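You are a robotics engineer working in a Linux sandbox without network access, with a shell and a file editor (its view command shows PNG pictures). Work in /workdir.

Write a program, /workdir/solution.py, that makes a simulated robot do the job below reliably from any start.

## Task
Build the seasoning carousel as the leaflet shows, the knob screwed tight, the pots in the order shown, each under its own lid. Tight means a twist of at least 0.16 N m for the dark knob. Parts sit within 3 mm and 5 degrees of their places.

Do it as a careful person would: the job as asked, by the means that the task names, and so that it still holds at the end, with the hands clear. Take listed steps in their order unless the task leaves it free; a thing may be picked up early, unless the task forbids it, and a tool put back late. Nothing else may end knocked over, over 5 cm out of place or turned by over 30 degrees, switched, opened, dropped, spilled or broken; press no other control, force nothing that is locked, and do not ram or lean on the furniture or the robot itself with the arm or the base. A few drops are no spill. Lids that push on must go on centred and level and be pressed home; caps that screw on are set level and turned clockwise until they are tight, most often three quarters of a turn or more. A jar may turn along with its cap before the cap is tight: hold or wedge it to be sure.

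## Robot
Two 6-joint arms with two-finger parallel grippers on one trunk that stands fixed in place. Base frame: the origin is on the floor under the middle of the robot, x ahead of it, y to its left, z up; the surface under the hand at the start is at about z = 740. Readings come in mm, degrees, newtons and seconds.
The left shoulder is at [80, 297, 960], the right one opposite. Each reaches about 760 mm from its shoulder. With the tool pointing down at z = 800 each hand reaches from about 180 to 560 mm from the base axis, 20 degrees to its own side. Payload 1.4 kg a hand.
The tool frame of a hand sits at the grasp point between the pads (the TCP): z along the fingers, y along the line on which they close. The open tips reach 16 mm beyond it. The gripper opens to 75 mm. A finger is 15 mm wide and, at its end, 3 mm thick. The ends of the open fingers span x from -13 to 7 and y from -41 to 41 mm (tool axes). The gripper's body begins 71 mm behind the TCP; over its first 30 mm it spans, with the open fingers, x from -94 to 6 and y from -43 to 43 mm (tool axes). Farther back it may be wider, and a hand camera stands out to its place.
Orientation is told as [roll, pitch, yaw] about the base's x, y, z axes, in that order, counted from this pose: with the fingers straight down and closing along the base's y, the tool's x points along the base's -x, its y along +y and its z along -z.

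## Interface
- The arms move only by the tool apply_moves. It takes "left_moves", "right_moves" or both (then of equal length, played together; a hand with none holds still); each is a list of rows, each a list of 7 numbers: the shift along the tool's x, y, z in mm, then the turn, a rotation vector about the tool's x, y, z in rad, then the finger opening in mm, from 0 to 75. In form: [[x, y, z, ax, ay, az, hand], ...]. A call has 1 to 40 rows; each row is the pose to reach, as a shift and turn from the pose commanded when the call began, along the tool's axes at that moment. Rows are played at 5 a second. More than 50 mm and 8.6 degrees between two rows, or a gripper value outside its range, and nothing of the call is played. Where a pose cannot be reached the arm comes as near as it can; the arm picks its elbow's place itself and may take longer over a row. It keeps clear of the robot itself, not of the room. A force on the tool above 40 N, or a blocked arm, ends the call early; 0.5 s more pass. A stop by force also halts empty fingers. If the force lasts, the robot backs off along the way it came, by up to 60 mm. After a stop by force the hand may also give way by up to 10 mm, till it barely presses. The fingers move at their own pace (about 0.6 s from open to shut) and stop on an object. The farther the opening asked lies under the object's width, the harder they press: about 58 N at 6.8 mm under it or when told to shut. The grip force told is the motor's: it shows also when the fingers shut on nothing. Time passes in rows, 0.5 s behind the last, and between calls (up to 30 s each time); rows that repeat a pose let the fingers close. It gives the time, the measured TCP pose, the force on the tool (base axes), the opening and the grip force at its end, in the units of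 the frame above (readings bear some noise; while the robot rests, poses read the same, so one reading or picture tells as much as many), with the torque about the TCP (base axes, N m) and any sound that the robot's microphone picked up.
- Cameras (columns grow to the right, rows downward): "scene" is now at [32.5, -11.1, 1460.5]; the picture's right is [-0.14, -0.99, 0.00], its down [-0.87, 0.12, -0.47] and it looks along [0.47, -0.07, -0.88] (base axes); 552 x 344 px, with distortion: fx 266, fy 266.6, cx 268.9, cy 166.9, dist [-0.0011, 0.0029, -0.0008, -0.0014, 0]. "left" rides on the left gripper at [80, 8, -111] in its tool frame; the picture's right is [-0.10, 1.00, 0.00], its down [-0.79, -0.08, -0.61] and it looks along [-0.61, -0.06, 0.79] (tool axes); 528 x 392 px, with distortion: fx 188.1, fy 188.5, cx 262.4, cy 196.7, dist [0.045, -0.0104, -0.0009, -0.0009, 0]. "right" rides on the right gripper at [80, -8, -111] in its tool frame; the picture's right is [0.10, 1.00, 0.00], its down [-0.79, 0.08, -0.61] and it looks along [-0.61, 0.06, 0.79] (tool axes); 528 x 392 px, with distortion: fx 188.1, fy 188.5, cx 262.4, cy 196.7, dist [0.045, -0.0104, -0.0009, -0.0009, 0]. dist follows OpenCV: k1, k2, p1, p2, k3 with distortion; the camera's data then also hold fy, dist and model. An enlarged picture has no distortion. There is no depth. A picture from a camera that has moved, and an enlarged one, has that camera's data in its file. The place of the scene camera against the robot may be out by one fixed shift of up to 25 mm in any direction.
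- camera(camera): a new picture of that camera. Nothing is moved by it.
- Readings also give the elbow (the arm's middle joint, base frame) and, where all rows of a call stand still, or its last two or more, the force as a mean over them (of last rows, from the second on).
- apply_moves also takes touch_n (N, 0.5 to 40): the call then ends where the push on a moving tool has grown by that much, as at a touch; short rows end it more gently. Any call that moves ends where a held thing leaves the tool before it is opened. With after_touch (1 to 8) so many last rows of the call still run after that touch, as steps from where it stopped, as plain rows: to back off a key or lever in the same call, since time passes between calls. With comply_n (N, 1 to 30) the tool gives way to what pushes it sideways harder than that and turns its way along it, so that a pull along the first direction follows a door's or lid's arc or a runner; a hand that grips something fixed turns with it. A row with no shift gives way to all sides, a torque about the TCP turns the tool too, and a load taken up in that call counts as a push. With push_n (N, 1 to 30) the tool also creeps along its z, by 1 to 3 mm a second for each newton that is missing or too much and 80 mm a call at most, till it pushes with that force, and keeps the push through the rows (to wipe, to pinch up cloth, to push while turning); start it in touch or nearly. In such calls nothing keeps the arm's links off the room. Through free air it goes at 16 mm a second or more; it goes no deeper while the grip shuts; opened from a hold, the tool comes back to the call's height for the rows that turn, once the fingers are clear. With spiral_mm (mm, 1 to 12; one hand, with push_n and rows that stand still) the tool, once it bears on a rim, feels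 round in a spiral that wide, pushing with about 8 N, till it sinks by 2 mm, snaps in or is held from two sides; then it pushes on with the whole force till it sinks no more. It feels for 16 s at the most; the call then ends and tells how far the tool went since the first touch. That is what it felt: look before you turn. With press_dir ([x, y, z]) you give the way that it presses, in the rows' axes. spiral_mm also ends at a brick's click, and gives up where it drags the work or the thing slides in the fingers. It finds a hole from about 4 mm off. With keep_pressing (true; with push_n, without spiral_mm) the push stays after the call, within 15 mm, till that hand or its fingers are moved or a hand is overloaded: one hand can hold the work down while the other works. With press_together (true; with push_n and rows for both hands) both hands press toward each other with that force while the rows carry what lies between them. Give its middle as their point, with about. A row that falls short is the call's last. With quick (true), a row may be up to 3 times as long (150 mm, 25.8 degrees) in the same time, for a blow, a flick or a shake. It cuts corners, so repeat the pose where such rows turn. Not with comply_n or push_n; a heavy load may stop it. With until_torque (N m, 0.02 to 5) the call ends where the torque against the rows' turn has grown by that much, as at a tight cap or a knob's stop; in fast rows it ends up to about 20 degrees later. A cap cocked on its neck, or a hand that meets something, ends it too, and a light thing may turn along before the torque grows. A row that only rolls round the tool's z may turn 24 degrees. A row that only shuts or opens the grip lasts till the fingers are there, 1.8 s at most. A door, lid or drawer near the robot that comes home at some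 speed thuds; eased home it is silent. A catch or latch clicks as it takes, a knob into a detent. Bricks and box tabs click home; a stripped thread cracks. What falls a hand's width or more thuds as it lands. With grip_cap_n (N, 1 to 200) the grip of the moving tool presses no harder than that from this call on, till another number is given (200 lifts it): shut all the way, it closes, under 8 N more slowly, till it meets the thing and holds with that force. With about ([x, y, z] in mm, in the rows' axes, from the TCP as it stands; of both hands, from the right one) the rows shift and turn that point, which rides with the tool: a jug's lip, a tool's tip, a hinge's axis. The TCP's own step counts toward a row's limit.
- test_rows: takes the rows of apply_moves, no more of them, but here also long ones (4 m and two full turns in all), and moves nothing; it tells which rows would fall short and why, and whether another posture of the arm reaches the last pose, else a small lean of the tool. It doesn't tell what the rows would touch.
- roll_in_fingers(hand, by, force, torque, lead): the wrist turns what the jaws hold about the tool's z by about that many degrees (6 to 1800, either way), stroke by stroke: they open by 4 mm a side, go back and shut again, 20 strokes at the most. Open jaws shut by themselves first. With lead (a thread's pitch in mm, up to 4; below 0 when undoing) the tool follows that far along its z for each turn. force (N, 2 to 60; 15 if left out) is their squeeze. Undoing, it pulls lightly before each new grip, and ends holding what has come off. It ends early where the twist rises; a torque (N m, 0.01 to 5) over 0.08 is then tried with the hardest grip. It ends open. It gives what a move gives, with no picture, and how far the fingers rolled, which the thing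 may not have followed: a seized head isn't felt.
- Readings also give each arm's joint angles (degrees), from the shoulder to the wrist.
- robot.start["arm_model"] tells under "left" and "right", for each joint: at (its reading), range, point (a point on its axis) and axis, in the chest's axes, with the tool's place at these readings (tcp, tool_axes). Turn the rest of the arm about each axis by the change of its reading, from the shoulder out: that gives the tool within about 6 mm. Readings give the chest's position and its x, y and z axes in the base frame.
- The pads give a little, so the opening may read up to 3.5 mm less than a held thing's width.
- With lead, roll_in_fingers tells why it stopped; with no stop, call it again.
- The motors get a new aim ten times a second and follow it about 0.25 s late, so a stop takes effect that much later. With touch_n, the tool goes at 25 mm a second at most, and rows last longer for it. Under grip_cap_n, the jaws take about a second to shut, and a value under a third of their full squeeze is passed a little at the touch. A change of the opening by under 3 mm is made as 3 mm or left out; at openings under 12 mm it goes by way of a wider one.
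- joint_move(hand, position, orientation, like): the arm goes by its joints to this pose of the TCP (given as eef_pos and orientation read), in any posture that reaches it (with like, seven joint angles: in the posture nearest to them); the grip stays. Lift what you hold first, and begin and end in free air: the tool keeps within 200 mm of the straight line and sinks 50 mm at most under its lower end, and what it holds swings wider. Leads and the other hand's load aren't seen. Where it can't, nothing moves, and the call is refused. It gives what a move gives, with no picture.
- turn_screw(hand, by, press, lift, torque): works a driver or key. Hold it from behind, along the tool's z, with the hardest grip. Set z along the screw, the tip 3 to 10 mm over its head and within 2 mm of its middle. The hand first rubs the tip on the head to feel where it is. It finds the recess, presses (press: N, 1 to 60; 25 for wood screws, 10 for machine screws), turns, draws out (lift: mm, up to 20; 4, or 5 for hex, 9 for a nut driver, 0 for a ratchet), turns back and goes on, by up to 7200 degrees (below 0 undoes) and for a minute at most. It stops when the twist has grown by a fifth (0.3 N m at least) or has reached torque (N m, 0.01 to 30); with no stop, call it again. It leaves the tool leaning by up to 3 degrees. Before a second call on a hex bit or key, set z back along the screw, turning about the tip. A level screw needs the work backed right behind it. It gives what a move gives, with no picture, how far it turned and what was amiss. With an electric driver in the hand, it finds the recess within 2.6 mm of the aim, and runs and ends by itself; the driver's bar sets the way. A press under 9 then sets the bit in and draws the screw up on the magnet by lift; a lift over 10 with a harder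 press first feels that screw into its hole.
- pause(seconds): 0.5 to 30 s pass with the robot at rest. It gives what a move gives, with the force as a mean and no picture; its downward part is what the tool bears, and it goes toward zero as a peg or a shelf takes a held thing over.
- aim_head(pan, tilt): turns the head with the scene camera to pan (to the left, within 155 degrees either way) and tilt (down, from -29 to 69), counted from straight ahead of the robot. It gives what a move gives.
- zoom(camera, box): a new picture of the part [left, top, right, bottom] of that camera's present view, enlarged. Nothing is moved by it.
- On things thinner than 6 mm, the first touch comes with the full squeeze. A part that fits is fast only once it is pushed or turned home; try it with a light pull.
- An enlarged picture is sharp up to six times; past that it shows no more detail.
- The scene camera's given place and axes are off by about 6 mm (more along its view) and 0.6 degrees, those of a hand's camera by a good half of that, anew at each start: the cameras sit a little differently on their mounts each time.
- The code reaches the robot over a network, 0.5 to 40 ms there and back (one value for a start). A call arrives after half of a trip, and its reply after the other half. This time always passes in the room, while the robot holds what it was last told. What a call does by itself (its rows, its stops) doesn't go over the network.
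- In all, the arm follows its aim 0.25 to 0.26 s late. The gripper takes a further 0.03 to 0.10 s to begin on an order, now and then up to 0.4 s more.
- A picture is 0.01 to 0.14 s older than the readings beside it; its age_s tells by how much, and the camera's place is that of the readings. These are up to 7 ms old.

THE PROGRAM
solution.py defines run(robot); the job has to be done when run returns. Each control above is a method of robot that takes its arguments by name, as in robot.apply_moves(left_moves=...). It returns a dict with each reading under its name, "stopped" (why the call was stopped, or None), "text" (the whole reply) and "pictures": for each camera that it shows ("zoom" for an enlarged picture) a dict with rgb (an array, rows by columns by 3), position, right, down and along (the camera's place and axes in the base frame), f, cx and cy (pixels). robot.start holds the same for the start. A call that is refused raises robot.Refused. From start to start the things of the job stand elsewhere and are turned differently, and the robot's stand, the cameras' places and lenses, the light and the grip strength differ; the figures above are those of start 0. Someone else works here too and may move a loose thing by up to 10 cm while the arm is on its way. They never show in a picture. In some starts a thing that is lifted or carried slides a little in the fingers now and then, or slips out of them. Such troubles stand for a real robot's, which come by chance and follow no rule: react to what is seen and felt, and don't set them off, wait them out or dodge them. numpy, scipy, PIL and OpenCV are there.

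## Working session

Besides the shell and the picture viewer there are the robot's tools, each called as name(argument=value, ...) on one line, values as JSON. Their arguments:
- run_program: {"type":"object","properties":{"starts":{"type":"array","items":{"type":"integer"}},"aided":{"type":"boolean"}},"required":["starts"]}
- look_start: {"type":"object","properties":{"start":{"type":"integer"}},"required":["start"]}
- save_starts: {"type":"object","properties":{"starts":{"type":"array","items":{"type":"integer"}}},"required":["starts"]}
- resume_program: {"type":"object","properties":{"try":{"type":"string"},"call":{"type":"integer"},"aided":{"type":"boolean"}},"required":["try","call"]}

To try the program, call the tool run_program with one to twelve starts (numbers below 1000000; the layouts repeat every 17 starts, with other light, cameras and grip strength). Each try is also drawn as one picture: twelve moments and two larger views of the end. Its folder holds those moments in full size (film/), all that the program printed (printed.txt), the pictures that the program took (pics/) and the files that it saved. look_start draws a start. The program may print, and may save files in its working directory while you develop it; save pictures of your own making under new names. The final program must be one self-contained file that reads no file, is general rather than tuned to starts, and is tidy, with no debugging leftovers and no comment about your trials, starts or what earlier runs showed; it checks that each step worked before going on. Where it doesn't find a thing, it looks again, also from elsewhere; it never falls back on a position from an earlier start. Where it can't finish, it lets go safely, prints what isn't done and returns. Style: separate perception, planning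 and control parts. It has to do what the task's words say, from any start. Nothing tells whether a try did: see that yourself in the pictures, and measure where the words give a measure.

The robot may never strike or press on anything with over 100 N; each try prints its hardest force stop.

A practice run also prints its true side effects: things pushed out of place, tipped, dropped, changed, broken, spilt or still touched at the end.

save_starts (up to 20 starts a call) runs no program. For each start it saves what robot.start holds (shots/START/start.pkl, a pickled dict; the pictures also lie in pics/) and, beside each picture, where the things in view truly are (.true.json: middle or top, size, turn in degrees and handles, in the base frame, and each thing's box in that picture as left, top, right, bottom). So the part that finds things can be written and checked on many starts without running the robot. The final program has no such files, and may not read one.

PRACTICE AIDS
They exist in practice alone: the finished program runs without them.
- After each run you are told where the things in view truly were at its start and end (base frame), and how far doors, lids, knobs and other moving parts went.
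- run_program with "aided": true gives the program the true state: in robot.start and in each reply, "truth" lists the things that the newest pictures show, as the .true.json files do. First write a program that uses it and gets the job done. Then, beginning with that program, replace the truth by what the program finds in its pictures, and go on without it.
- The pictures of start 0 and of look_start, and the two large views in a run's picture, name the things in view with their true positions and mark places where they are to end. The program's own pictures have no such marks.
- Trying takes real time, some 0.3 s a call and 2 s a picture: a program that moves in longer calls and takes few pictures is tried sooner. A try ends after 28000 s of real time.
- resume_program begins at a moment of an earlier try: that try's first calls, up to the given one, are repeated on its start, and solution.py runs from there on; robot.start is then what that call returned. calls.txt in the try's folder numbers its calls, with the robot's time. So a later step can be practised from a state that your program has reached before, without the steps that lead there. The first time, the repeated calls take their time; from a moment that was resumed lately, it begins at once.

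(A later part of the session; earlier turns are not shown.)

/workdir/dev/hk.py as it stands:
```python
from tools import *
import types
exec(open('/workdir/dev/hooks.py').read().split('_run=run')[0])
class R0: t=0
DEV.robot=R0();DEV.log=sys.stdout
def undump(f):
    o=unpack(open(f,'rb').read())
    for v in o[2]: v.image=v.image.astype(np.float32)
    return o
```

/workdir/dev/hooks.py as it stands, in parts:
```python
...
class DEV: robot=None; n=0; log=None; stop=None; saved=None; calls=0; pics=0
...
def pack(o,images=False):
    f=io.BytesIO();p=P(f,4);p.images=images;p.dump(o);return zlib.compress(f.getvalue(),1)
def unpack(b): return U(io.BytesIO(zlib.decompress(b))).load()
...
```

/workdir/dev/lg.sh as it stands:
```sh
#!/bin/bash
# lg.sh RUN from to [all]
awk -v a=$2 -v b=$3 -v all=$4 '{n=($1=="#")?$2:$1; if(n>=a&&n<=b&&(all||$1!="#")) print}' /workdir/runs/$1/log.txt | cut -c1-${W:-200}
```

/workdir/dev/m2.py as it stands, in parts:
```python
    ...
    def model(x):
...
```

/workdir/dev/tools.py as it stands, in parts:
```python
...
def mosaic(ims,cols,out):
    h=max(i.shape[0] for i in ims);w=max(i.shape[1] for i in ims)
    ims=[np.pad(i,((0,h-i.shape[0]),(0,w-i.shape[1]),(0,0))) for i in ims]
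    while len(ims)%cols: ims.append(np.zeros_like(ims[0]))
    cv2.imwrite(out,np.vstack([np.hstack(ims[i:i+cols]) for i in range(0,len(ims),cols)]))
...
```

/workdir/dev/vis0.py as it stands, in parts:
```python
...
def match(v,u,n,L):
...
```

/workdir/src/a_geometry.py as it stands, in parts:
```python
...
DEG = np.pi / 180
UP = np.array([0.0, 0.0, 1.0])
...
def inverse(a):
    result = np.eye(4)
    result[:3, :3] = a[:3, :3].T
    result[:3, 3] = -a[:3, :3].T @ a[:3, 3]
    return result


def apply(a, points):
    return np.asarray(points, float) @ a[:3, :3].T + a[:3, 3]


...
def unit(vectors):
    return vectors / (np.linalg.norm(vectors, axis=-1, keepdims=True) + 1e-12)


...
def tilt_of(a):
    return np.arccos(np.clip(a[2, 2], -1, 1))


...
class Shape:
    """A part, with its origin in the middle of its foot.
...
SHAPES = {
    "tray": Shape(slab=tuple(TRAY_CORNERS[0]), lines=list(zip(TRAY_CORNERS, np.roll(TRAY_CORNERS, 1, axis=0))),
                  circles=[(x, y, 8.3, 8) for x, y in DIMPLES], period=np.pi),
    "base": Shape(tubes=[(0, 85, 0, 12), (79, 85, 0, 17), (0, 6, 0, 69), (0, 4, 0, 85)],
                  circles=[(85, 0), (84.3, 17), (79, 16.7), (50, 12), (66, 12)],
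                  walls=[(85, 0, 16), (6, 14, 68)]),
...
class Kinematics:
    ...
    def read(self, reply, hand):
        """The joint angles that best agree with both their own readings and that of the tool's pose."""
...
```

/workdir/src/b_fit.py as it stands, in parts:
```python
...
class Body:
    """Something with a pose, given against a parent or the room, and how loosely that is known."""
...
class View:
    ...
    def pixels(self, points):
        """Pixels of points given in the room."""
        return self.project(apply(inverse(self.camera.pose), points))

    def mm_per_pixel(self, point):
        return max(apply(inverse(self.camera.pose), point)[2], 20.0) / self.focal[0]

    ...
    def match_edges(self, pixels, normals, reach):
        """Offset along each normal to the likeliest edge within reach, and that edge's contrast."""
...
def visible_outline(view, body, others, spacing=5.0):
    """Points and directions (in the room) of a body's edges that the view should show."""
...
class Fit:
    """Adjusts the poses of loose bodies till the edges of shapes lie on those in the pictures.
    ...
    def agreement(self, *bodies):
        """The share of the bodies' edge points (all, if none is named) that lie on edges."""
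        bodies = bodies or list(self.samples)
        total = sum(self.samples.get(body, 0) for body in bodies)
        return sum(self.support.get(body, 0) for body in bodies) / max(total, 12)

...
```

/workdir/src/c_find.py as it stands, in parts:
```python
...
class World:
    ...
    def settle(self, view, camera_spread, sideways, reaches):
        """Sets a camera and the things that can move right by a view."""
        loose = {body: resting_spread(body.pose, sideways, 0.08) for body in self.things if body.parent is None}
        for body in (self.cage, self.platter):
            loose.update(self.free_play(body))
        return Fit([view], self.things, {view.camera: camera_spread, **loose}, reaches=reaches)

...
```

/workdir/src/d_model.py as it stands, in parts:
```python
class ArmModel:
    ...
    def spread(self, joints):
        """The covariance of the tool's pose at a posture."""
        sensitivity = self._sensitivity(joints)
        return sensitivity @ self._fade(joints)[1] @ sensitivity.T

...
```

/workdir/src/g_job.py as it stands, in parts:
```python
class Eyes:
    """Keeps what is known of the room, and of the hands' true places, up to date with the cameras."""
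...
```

```bash
cd /workdir; W=250 dev/lg.sh 035_start69 625 680; cat dev/crop.py; python dev/crop.py 035_start69 'red lid' 643:0 643:1 648:0 648:1 656:0 656:1
```

```text
 625  961.0 look 0.81 909 |  1.26 [ 0.68 -0.06  0.54  0.05  0.01 -0.08] | green lid 0.82 [ 1.59 -0.66  0.37  0.38  1.36 -0.66] | green pot 0.70 [ 0.53 -0.57  0.09 -0.02  0.04 -0.66] | platter 0.67 [ 0.06 -0.03  0.13 -0.02  0.03 -0.66]
 625  961.0 seated green lid [1.05 0.64 0.27] tilt 1.4
 625  961.0 MOVE red lid left cost 2.8 -40/57 -20/57 [697.38  35.39 740.  ] -> [551.72 -40.97 813.71]
 629  974.7 look 0.73 455 |  1.03 [ 0.18  1.05 -0.09  0.05 -0.03 -0.02] | red lid 0.73 [-1.05 -0.04  0.    0.   -0.   -0.  ]
 632  977.3 look 0.73 470 |  0.93 [-0.17  0.47  0.24  0.01  0.02 -0.04] | red lid 0.75 [ 0.1   0.01 -0.    0.    0.   -0.  ]
 636  985.8 grasp off [ 0.14 -0.38  1.96]
 637  987.5 width 13.6 43.3 [-0.28 -0.42  1.  ]
 640  990.7 look 0.78 767 |  1.10 [ 0.67 -0.49  0.14  0.    0.02  0.12] | red lid 0.83 [ 0.68 -1.33 -0.25 -0.35 -0.25 -0.07] | red pot 0.85 [ 0.22 -0.48 -0.3   0.05  0.14  0.05] | platter 0.75 [-0.04 -0.08 -0.22  0.06  0.11  0.05]
 640  990.7 align 24 [-3.15  0.87 -8.91] tilt 9.7
 643  992.8 searched red lid 0.47 0.39 7.6
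 643  992.8 slide 16 32 of 51 [  4.12  -3.38 -18.76]
 643  992.8 look 0.74 700 |  0.31 [-0.01 -0.05 -0.02 -0.    0.03 -0.02] | red lid 0.62 [  4.    -3.37 -18.75  -0.11  -0.11   0.01] | red pot 0.77 [ 0.07 -0.12 -0.24  0.07  0.04  0.01] | platter 0.70 [ 0.09  0.07 -0.15  0.07  0.03  0.01]
 643  992.8 align 5 [  1.44  -0.11 -18.34] tilt 9.3
 648  998.3 searched red lid 0.54 0.21 7.1
 648  998.3 slide 16 35 of 64 [  2.94  -2.35 -17.27]
 648  998.3 look 0.77 718 |  1.66 [ 0.95  0.02  0.7  -0.04  0.03  0.01] | red lid 0.55 [  3.44  -2.65 -18.54  -0.02  -0.17   0.04] | red pot 0.76 [ 0.07  0.05 -0.08  0.02  0.01  0.02] | platter 0.77 [ 0.08  0.08 -0.03  0.02  0.    0.02]
 648  998.3 align 5 [  1.18   0.45 -17.  ] tilt 8.4
 649 1001.1 dipped [ 0.45 -0.43  1.79] [1.2, -0.1, -2.9]
 650 1002.7 forward [ 1.66 -2.25  5.03] [-7.2, 5.1, 0.1]
 651 1004.6 lower to -2.0: -0.6 [ 0.11 -0.12] [4.9, -3.9, -1.0]
 656 1008.1 look 0.80 543 |  1.82 [ 1.18 -0.56  0.68  0.16  0.02  0.1 ] | red lid 0.62 [ 0.72 -2.26 -1.53 -2.49  4.49 -0.24] | red pot 0.87 [-0.11  0.02  0.   -0.06  0.12 -0.24] | platter 0.82 [-0.03 -0.11  0.09 -0.01  0.11 -0.24]
 656 1008.1 seated red lid [ 1.5  -1.92 -1.53] tilt 5.1
 656 1008.1 TROUBLE the red lid isn't home
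 667 1014.0 loose red lid 0.47
 667 1014.0 verify red pot 56 0.62 True red 0.97 0.75
 667 1014.0 verify yellow pot 101 0.90 True yellow 0.37 0.94
 667 1014.0 verify blue pot 98 0.93 True blue 0.18 0.77
 667 1014.0 verify green lid 50 0.91 True green 0.80 0.99
 667 1014.0 survey, lost [] missing []
 667 1014.0 MOVE red lid right cost 0.7 20/42 30/42 [554.32 -42.43 811.57] -> [551.99 -41.28 813.1 ]
 670 1021.5 look 0.73 1079 |  1.11 [ 0.31 -0.95  0.16 -0.03 -0.04  0.09] | red lid 0.58 [-0.14  0.66  0.02  0.01  0.   -0.09]
 676 1027.7 look 0.74 1085 |  1.18 [ 0.63  0.2   0.1  -0.11  0.04 -0.03] | red lid 0.56 [-0.18  0.19 -0.01  0.    0.   -0.05]
 678 1031.0 grasp off [0.46 0.49 1.56]
 679 1032.1 width 13.4 38.0 [0.51 0.33 1.02]
from hk import *
# crop.py RUN name call[:viewindex]...
run,name=sys.argv[1:3];ims=[]
for a in sys.argv[3:]:
    c,*k=a.split(':');job,arm,views,loose=undump('runs/%s/d_%04d.bin'%(run,int(c)));w=job.world
    if arm: fit=Fit(views,w.things,{arm.tool:arm.model.spread(arm.joints),**loose},reaches=(12,9,6,4,3,2,2))
    v=views[int(k[0]) if k else 0];b=[b for b in w.things if b.name==name][0]
    mid=apply(b.pose,UP*b.shape.height/2);r=(max(b.shape.radius,b.shape.height/2)+14)/v.mm_per_pixel(mid);p=v.pixels(mid);s=200/r
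    M=np.array([[s,0,200-s*p[0]],[0,s,200-s*p[1]]])
    im=cv2.warpAffine((255*(v.image/255.)**.6).astype(np.uint8)[...,::-1],M,(400,400),flags=cv2.INTER_CUBIC);ims.append(im.copy())
    for o in w.things:
        P,_=visible_outline(v,o,w.things,2.5)
        for x,y in v.pixels(P)@M[:,:2].T+M[:,2]: cv2.circle(im,(int(x*16),int(y*16)),20,(255,0,255) if o is b else (255,255,0),-1,cv2.LINE_AA,4)
    cv2.putText(im,a,(5,18),0,.6,(0,255,255),2);ims.append(im)
mosaic(ims,4,'pics/a.png')
```

View /workdir/pics/a.png

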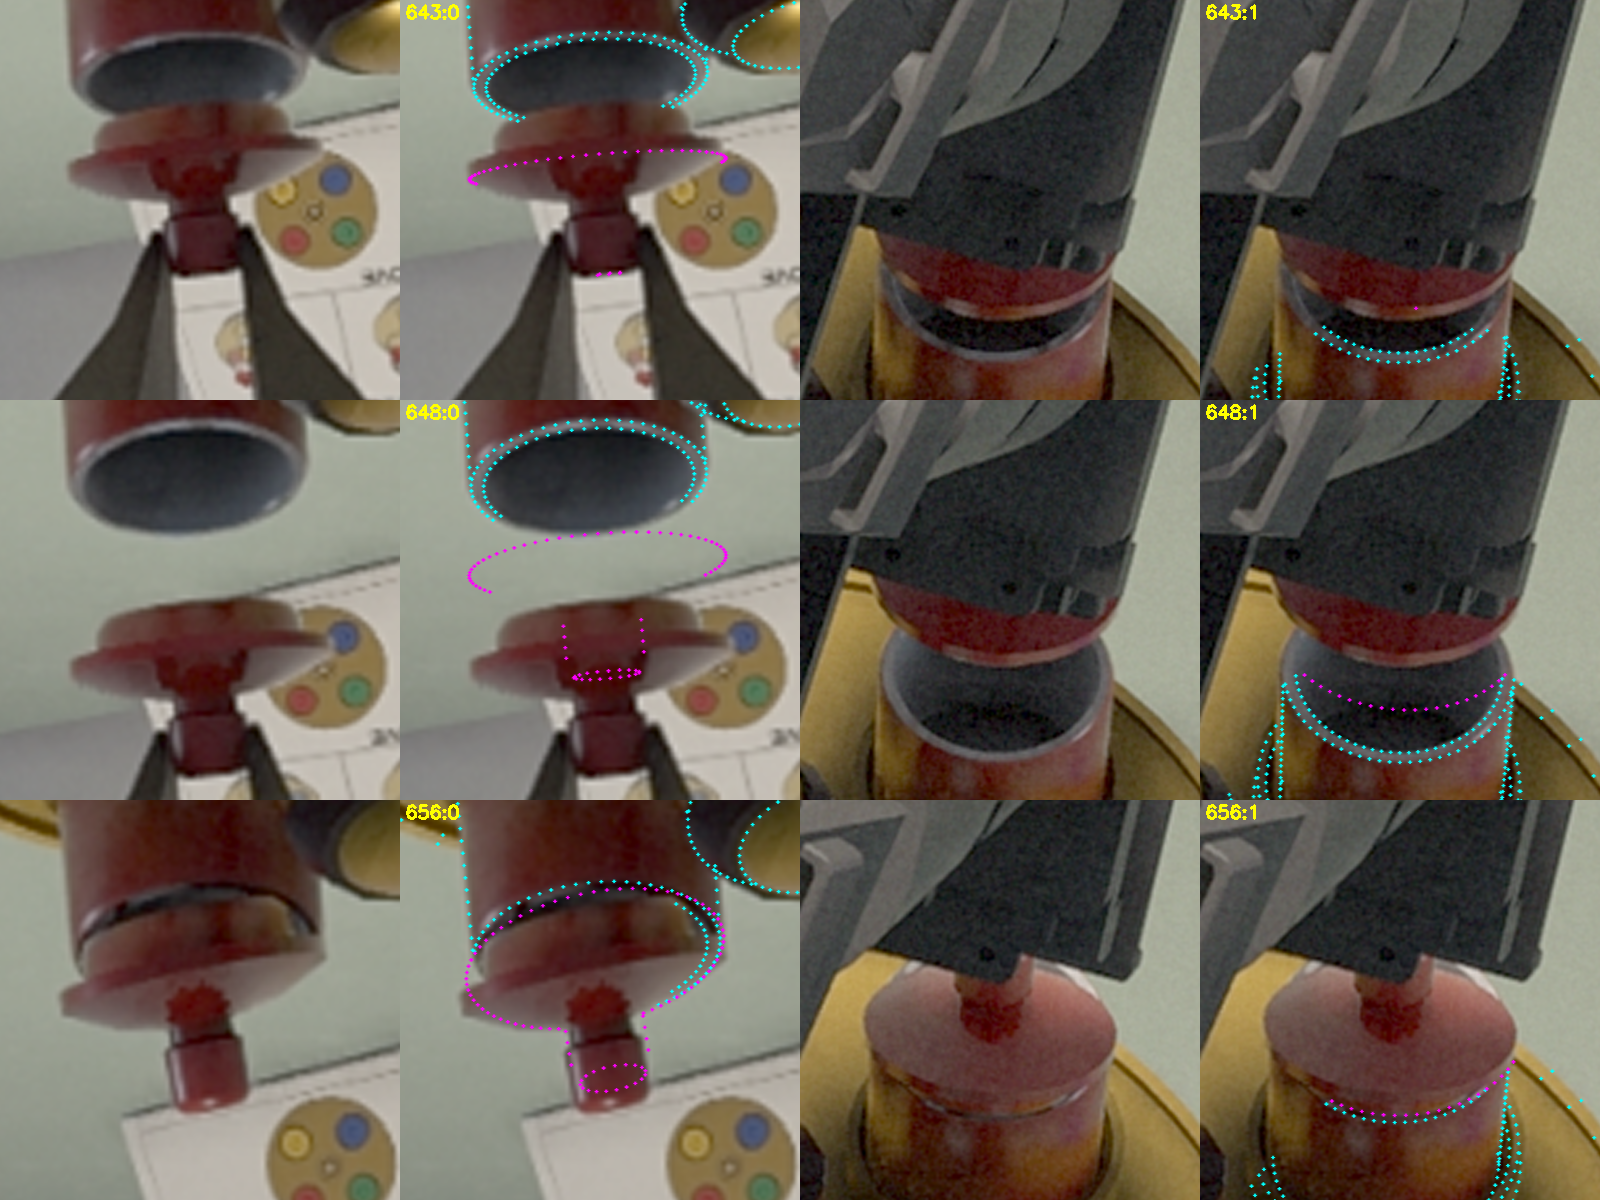

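```bash
cd /workdir; W=220 dev/lg.sh 035_start69 679 860 | head -70
```

```text
 679 1032.1 width 13.4 38.0 [0.51 0.33 1.02]
 682 1034.1 look 0.75 1116 |  1.66 [ 0.05  1.92  0.43  0.02  0.04 -0.09] | red lid 0.61 [-2.84  1.78  0.65 -0.17 -0.09  0.04] | red pot 0.75 [-0.65 -2.48 -0.05 -0.09 -0.02 -1.21] | platter 0.75 [-0.19 -0.67 -0.18 -0.13 -
 682 1034.1 align 24 [-2.98  2.24 -1.2 ] tilt 9.2
 685 1036.2 look 0.76 1190 |  0.96 [-0.19  1.   -0.2  -0.   -0.   -0.04] | red lid 0.59 [-0.27  0.9   0.5  -0.07 -0.01  0.03] | red pot 0.74 [ 0.08 -0.19 -0.03 -0.14 -0.   -0.01] | platter 0.75 [ 0.    0.04 -0.12 -0.12  
 685 1036.2 align 5 [-1.37 -0.35  1.14] tilt 9.2
 690 1040.8 look 0.77 1200 |  0.64 [ 0.21  0.36 -0.1   0.   -0.   -0.07] | red lid 0.60 [-0.47  0.24  0.17 -0.12 -0.22  0.05] | red pot 0.77 [-0.07 -0.13 -0.03 -0.05  0.   -0.01] | platter 0.76 [-0.01 -0.01 -0.02 -0.04  
 690 1040.8 align 5 [-2.17 -1.24 -4.11] tilt 9.3
 694 1044.3 look 0.77 1182 |  1.90 [ 0.76  0.88  0.56  0.02  0.05 -0.1 ] | red lid 0.70 [-0.36  0.74 -0.82 -0.15 -0.01  0.06] | red pot 0.77 [ 0.03  0.01  0.04 -0.03 -0.04  0.04] | platter 0.75 [ 0.02  0.03  0.   -0.03 -
 694 1044.3 align 5 [-0.04  0.11 -1.37] tilt 8.5
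 695 1047.0 dipped [ 0.91  1.78 -0.27] [-4.3, -2.1, 0.4]
 696 1048.3 forward [ 2.5  -0.98  3.11] [-7.4, -2.3, -0.8]
 697 1050.3 lower to -2.0: 1.8 [2.26 0.99] [4.3, 3.0, -1.6]
 702 1054.5 look 0.76 1119 |  1.17 [ 0.46  1.05  0.47  0.02  0.02 -0.06] | red lid 0.67 [-0.78  1.    1.33  1.73  2.54  0.93] | red pot 0.82 [ 0.5   0.88  0.04 -0.   -0.    0.93] | platter 0.72 [-0.1  -0.09 -0.02  0.   -
 702 1054.5 seated red lid [-1.87 -0.33  1.31] tilt 3.1
 702 1054.5 MOVE blue lid right cost 0.4 10/36 40/36 [ 498.71 -167.26  740.  ] -> [460.35  54.09 812.11]
 705 1057.7 look 0.69 637 |  1.71 [-0.84  0.71  0.34  0.12 -0.03 -0.04] | blue lid 0.80 [-0.83  0.25  0.   -0.   -0.   -0.  ]
 708 1059.8 look 0.70 644 |  1.22 [-0.36  0.12  0.16  0.11 -0.05 -0.01] | blue lid 0.71 [-0.22  0.32  0.   -0.   -0.   -0.  ]
 713 1066.8 grasp off [-1.74  0.7  -1.25]
 714 1068.0 width 13.6 38.7 [-1.84  0.96 -1.25]
 717 1071.5 look 0.78 888 |  0.92 [-0.03 -0.65 -0.25  0.11  0.02  0.04] | blue lid 0.86 [ 2.76 -0.52 -0.93  0.03 -2.41 -0.11] | blue pot 0.82 [ 0.03 -0.35  0.06  0.06 -0.01 -0.27] | platter 0.77 [ 0.14 -0.13  0.04  0.05 
 717 1071.5 align 24 [ 3.37  1.29 -3.36] tilt 6.7
 721 1075.3 look 0.76 840 |  1.63 [ 0.55  0.03  0.7   0.07  0.06 -0.03] | blue lid 0.78 [ 0.39  0.01 -1.28 -0.1  -0.16 -0.02] | blue pot 0.75 [-0.13 -0.05  0.1   0.01  0.03 -0.01] | platter 0.77 [ 0.02 -0.07  0.07  0.   
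 721 1075.3 align 5 [ 0.1   0.21 -2.73] tilt 8.0
 722 1077.4 dipped [-0.42 -1.97  0.02] [-5.8, -4.9, -1.3]
 723 1079.0 forward [0.62 1.65 3.19] [-3.8, -3.9, -0.6]
 724 1080.9 lower to -2.0: 0.6 [ 1.77 -0.81] [5.3, 4.6, -1.0]
 729 1084.3 look 0.77 799 |  1.99 [ 0.48  1.85  0.17 -0.11  0.06 -0.13] | blue lid 0.90 [ 0.5   0.26 -0.19  0.42  0.77 -0.68] | blue pot 0.65 [ 0.86 -0.11  0.07  0.05 -0.02 -0.68] | platter 0.78 [ 0.07  0.16  0.03  0.04 
 729 1084.3 seated blue lid [-0.43  0.03 -0.25] tilt 0.9
 729 1084.3 MOVE yellow lid right cost 0.2 50/24 30/24 [ 306.65 -269.58  740.  ] -> [457.56 -38.51 813.18]
 732 1088.7 look 0.79 119 |  1.72 [-0.86  1.83  0.24 -0.12 -0.03 -0.1 ] | yellow lid 0.89 [-0.54  0.77  0.   -0.   -0.    0.  ]
 735 1090.7 look 0.81 105 |  0.85 [-0.56  0.65  0.31 -0.04 -0.02 -0.08] | yellow lid 0.83 [-0.03  0.03  0.    0.   -0.   -0.  ]
 737 1093.9 grasp off [0.47 0.18 0.19]
 738 1095.1 width 13.4 47.6 [0.55 0.12 0.21]
 741 1098.8 look 0.78 1051 |  0.53 [-0.32 -0.11 -0.1  -0.03  0.02 -0.02] | yellow lid 0.89 [ 0.86  0.27 -0.56  2.27 -2.21  0.03] | yellow pot 0.77 [ 0.34 -0.49  0.14 -0.06 -0.05  0.27] | platter 0.77 [-0.16  0.07  0.12  
 741 1098.8 align 24 [-1.6  -0.44 -5.84] tilt 6.6
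 744 1101.3 look 0.78 1031 |  0.67 [-0.3   0.14 -0.02 -0.04 -0.    0.04] | yellow lid 0.86 [ 0.2   0.41 -0.    0.33 -0.29 -0.02] | yellow pot 0.70 [ 0.11 -0.04 -0.01 -0.04 -0.09 -0.04] | platter 0.79 [-0.1  -0.03  0.06  
 744 1101.3 align 5 [ 0.09 -0.1  -0.18] tilt 8.8
 745 1103.8 dipped [-0.   -0.39  1.62] [-0.4, 1.1, 2.6]
 746 1105.3 forward [1.73 0.13 3.85] [-7.1, -4.2, 0.0]
 747 1107.3 lower to -2.0: 0.7 [1.24 0.9 ] [6.3, 2.8, -0.2]
 752 1110.7 look 0.79 1058 |  0.72 [ 0.07 -0.08  0.37  0.06  0.03 -0.02] | yellow lid 0.93 [ 1.06  1.25  0.3   0.25 -0.11  0.4 ] | yellow pot 0.71 [ 0.47 -0.99  0.22  0.06 -0.03  0.4 ] | platter 0.77 [0.52 0.36 0.16 0.04
 752 1110.7 seated yellow lid [0.35 1.05 0.08] tilt 0.3
 763 1116.5 loose
 763 1116.5 verify yellow lid 53 0.94 True yellow 0.91 1.51
 763 1116.5 verify green lid 50 0.91 True green 0.81 0.99
 763 1116.5 verify red lid 50 0.44 True red 0.92 1.17
 763 1116.5 verify blue lid 53 0.89 True blue 0.83 1.09
 763 1116.5 survey, lost ['red lid'] missing ['red lid']
 766 1124.9 look 0.90 181 |  1.13 [-0.68  0.89  0.22 -0.02 -0.01 -0.02]
 769 1129.7 look 0.82 212 |  1.68 [ 0.2   0.33  0.41 -0.02  0.03  0.23]
 772 1133.8 look 0.00 0 |  0.00 [0. 0. 0. 0. 0. 0.]
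 774 1135.2 look 0.00 0 |  0.00 [0. 0. 0. 0. 0. 0.]
 776 1136.5 look 0.00 0 |  0.00 [0. 0. 0. 0. 0. 0.]
 780 1142.0 look 0.75 269 |  1.34 [ 0.72  1.66  0.01 -0.04 -0.06 -0.15]
 784 1153.4 look 0.71 136 |  1.11 [-0.8  -0.04 -0.42 -0.   -0.07  0.06]
 787 1158.4 look 0.69 95 |  0.94 [ 0.31  0.08  0.32  0.07  0.02 -0.09]
 790 1162.7 look 0.00 0 |  0.00 [0. 0. 0. 0. 0. 0.]
 792 1164.0 look 0.00 0 |  0.00 [0. 0. 0. 0. 0. 0.]
 794 1165.2 look 0.00 0 |  0.00 [0. 0. 0. 0. 0. 0.]
 798 1170.8 look 0.68 296 |  1.28 [ 0.38 -0.26 -0.18  0.2   0.04  0.18]
 809 1176.9 loose
 809 1176.9 verify blue lid 53 0.89 True blue 0.83 1.09
 809 1176.9 verify red pot 92 0.60 True red 0.97 0.84
 809 1176.9 verify yellow lid 53 0.98 True yellow 0.91 1.51
 809 1176.9 verify green lid 50 0.90 True green 0.81 0.99
 809 1176.9 survey, lost ['red lid'] missing ['red lid']
 812 1185.1 look 0.91 190 |  1.16 [-0.53  1.02  0.25 -0.03 -0.01 -0.06]
 815 1190.0 look 0.83 221 |  1.83 [0.29 0.15 0.25 0.03 0.03 0.27]
 818 1194.5 look 0.00 0 |  0.00 [0. 0. 0. 0. 0. 0.]
 820 1195.9 look 0.00 0 |  0.00 [0. 0. 0. 0. 0. 0.]
```

```bash
cd /workdir/dev; cat > t73.py <<'E'
from hk import *
import re
DEV.log=open('/dev/null','w')
data=[]
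for run in sorted(glob.glob('/workdir/runs/03[45]_*')):
    for l in open(run+'/log.txt'):
        m=re.match(r' *(\d+) +[\d.]+ look ([\d.]+) (\d+) \|.*\| (\w+ lid) ([\d.]+)',l)
        if not m or float(m[5])<.75: continue
        f=run+'/d_%04d.bin'%int(m[1])
        job,arm,views,loose=undump(f);w=job.world
        lid=[b for b in w.things if b.name==m[4]][0]
        if lid.parent is not None and lid.parent.kind=='pot': continue
        eye=apply(inverse(lid.pose),views[0].camera.position);el=np.arctan2(eye[2]-7,np.hypot(*eye[:2]))/DEG
        if el>42: continue
        Fit(views,w.things,{arm.tool:arm.model.spread(arm.joints),**loose},reaches=(9,6,4,3,2,2))
        v=views[0];c=Body(v.camera.pose);v.camera=c
        data.append((v,lid.pose,el,lid.parent is not None))
open('/tmp/lids.bin','wb').write(pack(data,True));print(len(data),sorted(round(d[2]) for d in data))
E
OMP_NUM_THREADS=1 python t73.py
cat > t74.py <<'E'
from hk import *
data=unpack(open('/tmp/lids.bin','rb').read())
data.sort(key=lambda d:d[2]);ims=[]
for v,P,el,held in data[:12]+data[12::max(len(data)//12,1)][:12]:
    mid=apply(P,UP*14);r=30/v.mm_per_pixel(mid);p=v.pixels(mid);s=130/r
    M=np.array([[-s,0,130+s*p[0]],[0,-s,130+s*p[1]]])
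    im=cv2.warpAffine((255*(v.image/255.)**.6).astype(np.uint8)[...,::-1],M,(260,260),flags=cv2.INTER_CUBIC)
    b=Body(P,kind='lid')
    if len(sys.argv)>1:
        Q,_=visible_outline(v,b,[],2.5)
        for x,y in v.pixels(Q)@M[:,:2].T+M[:,2]: cv2.circle(im,(int(x*16),int(y*16)),14,(255,0,255),-1,cv2.LINE_AA,4)
    cv2.putText(im,'%d %d'%(el,held),(5,18),0,.6,(0,255,255),2);ims.append(im)
mosaic(ims,6,'/workdir/pics/a.png')
E
python t74.py 1
```

```text
127 [5, 5, 5, 6, 7, 7, 7, 10, 10, 11, 11, 12, 12, 12, 13, 13, 14, 15, 15, 15, 15, 16, 17, 18, 18, 18, 18, 19, 19, 19, 19, 19, 21, 22, 22, 22, 23, 23, 23, 23, 23, 23, 23, 23, 24, 24, 24, 24, 24, 24, 24, 24, 24, 24, 24, 25, 25, 25, 25, 25, 26, 26, 26, 27, 27, 27, 27, 27, 27, 27, 27, 27, 29, 29, 29, 30, 30, 30, 30, 30, 30, 30, 30, 30, 30, 30, 30, 31, 31, 31, 32, 32, 32, 32, 32, 32, 32, 33, 33, 33, 34, 34, 34, 34, 35, 35, 35, 35, 36, 36, 36, 36, 36, 36, 36, 37, 38, 38, 38, 38, 38, 39, 40, 40, 41, 41, 41]
```

View /workdir/pics/a.png

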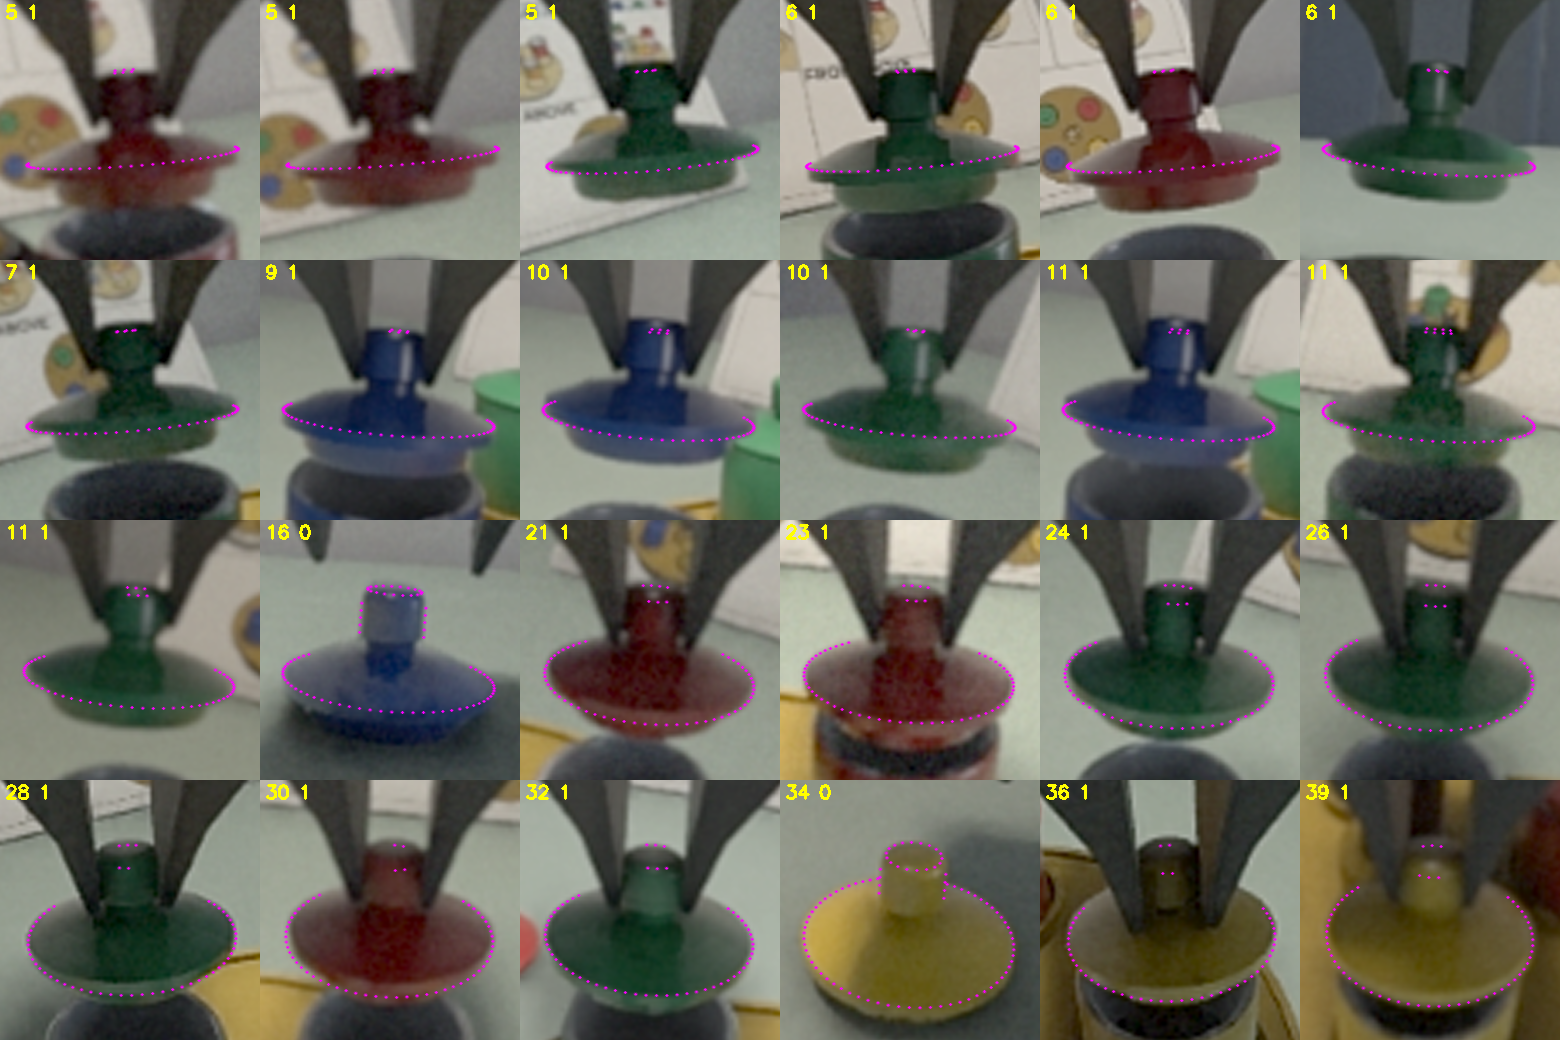

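```bash
cd /workdir/dev; cat > t75.py <<'E'
from hk import *
data=unpack(open('/tmp/lids.bin','rb').read())
for d in data: d[0].image=d[0].image.astype(np.float32)
def mk(p):
    r1,z1,r2,z2,rp,zp,rw,rt,zt=p
    return Shape(tubes=[(0,rw-.3,zp,8),(0,24,z2,z1),(0,15,7,13),(0,7.4,0,27.5)],circles=[(r1,z1),(r2,z2),(rp,zp),(rt,zt)],walls=[(7.4,16,26),(rw,1,7)])
def score(S,D):
    t=n=0
    for v,P,el,held in D:
        b=Body(P,kind='lid');b.shape=S
        pts,dirs=visible_outline(v,b,[],2.5)
        f=Fit([v],[b],{b:[1.5,1.5,1.5,2*DEG,2*DEG,0]},[],(2,2))
        pts,dirs=visible_outline(v,b,[],2.5)
        px=v.pixels(pts);nr=unit(v.pixels(pts+.1*dirs)-px)[:,::-1]*[1,-1]
        o,c=v.match_edges(px,nr,2)
        t+=(np.clip((c-.05)/.12,0,1)*np.exp(-(o/.7)**2)).sum();n+=len(o)
    return t/n
D=[d for d in data if d[2]<26][::2]+[d for d in data if d[2]>=26][::5]
print('old',score(SHAPES['lid'],D))
p=np.array([24,9,24,7,17.8,.3,18.8,6.3,27.7]);best=score(mk(p),D);print(best)
for step in(.6,.3):
  for rep in range(2):
    for k in range(8):
        for s in(step,-step):
            q=p.copy();q[k]+=s;c=score(mk(q),D)
            if c>best: p,best=q,c;break
    print(step,p,best,flush=True)
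E
OMP_NUM_THREADS=1 python t75.py
```

```text
old 0.6820197167061003
0.5444780865587163
0.6 [23.4  9.6 23.4  7.  17.2  0.3 18.2  6.9 27.7] 0.6351986444930257
0.6 [23.4  9.6 23.4  7.  16.6  0.3 18.2  6.9 27.7] 0.6364619986031264
0.3 [23.7  9.6 23.7  7.  16.9  0.3 18.5  6.9 27.7] 0.646195709449298
0.3 [23.7  9.6 23.7  7.  16.9  0.3 18.5  6.9 27.7] 0.646195709449298
```

```bash
cd /workdir/dev; cat > t76.py <<'E'
from hk import *
import re
DEV.log=open('/dev/null','w')
OLD=SHAPES['lid']
NEW=Shape(tubes=[(0,18.5,0,8),(0,24,7,9.5),(0,15,7,13),(0,7.4,0,27.5)],circles=[(23.8,9.4),(23.8,7),(17,.3),(6.7,27.7)],walls=[(7.4,16,26),(18.5,2,7)])
MID=Shape(tubes=[(0,18.5,0,8),(0,24,7,9),(0,15,7,13),(0,7.4,0,27.5)],circles=[(24,8.3),(17,.3),(6.5,27.7)],walls=[(7.4,16,26),(18.5,2,7)])
R={}
for run in sorted(glob.glob('/workdir/runs/03[45]_*')):
    L=open(run+'/log.txt').read().split('\n')
    # seated checks
    for l in L:
        m=re.match(r' *(\d+) +[\d.]+ seated (\w+ lid)',l)
        if m:
          for nm,S in(('old',OLD),('mid',MID),('new',NEW)):
            job,arm,views,loose=undump(run+'/d_%04d.bin'%int(m[1]));w=job.world
            for b in w.lids.values(): b.shape=S
            lid=[b for b in w.things if b.name==m[2]][0];seat=lid.local
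            f=Fit(views,w.things,{arm.tool:arm.model.spread(arm.joints),**loose},reaches=(12,9,6,4,3,2,2))
            R.setdefault(('seat',nm),[]).append([f.agreement(lid),tilt_of(lid.pose)/DEG,np.linalg.norm(lid.local[:2,3]),lid.local[2,3]-35.6])
    sv=[int(l.split()[0]) for l in L if 'survey, lost' in l]
    for n in(sv[0],sv[-1]):
      for nm,S in(('old',OLD),('mid',MID),('new',NEW)):
        job,arm,views,loose=undump(run+'/d_%04d.bin'%n);w=job.world
        for b in w.lids.values(): b.shape=S
        w.settle(views[0],Eyes.HEAD_SPREAD/100,1.,(5,3,2))
        for b in w.lids.values():
            if b.local is None: continue
            f=Fit(views,[b],{b:[1.5,1.5,1.5,3*DEG,3*DEG,DEG]},w.things,(3,2,2))
            R.setdefault(('head '+('seated' if b.parent else 'table'),nm),[]).append([f.agreement(),tilt_of(b.pose)/DEG,np.linalg.norm(b.local[:2,3]) if b.parent else 0,b.local[2,3]-(35.6 if b.parent else 740)])
for k in sorted(R): a=np.array(R[k]);print(k,len(a),'med',np.median(a,0),'p10',np.percentile(a,10,0),'p90',np.percentile(a,90,0),'min agree %.2f'%a[:,0].min())
E
OMP_NUM_THREADS=1 python t76.py
```

```text
('head seated', 'mid') 43 med [0.91 0.38 0.83 0.16] p10 [ 0.87  0.17  0.25 -0.09] p90 [0.94 0.65 1.18 0.59] min agree 0.85
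('head seated', 'new') 43 med [ 0.84  0.91  0.58 -0.02] p10 [ 0.78  0.4   0.23 -0.33] p90 [0.89 1.63 1.07 0.43] min agree 0.72
('head seated', 'old') 43 med [0.93 0.32 0.84 0.14] p10 [ 0.89  0.17  0.25 -0.1 ] p90 [0.96 0.51 1.19 0.58] min agree 0.85
('head table', 'mid') 52 med [0.94 0.71 0.   0.06] p10 [ 0.88  0.26  0.   -0.05] p90 [0.98 1.21 0.   0.11] min agree 0.85
('head table', 'new') 52 med [0.86 0.68 0.   0.03] p10 [ 0.79  0.31  0.   -0.09] p90 [0.94 1.38 0.   0.15] min agree 0.74
('head table', 'old') 52 med [0.95 0.73 0.   0.06] p10 [ 0.89  0.27  0.   -0.06] p90 [0.98 1.27 0.   0.11] min agree 0.86
('seat', 'mid') 45 med [0.89 0.6  1.1  0.16] p10 [ 0.81  0.19  0.44 -0.45] p90 [0.95 1.59 1.47 0.62] min agree 0.67
('seat', 'new') 45 med [ 0.81  0.48  1.   -0.4 ] p10 [ 0.74  0.25  0.46 -0.9 ] p90 [ 0.85  1.16  1.39 -0.04] min agree 0.62
('seat', 'old') 45 med [0.89 0.58 1.08 0.23] p10 [ 0.83  0.21  0.44 -0.24] p90 [0.93 1.28 1.37 0.64] min agree 0.62
```

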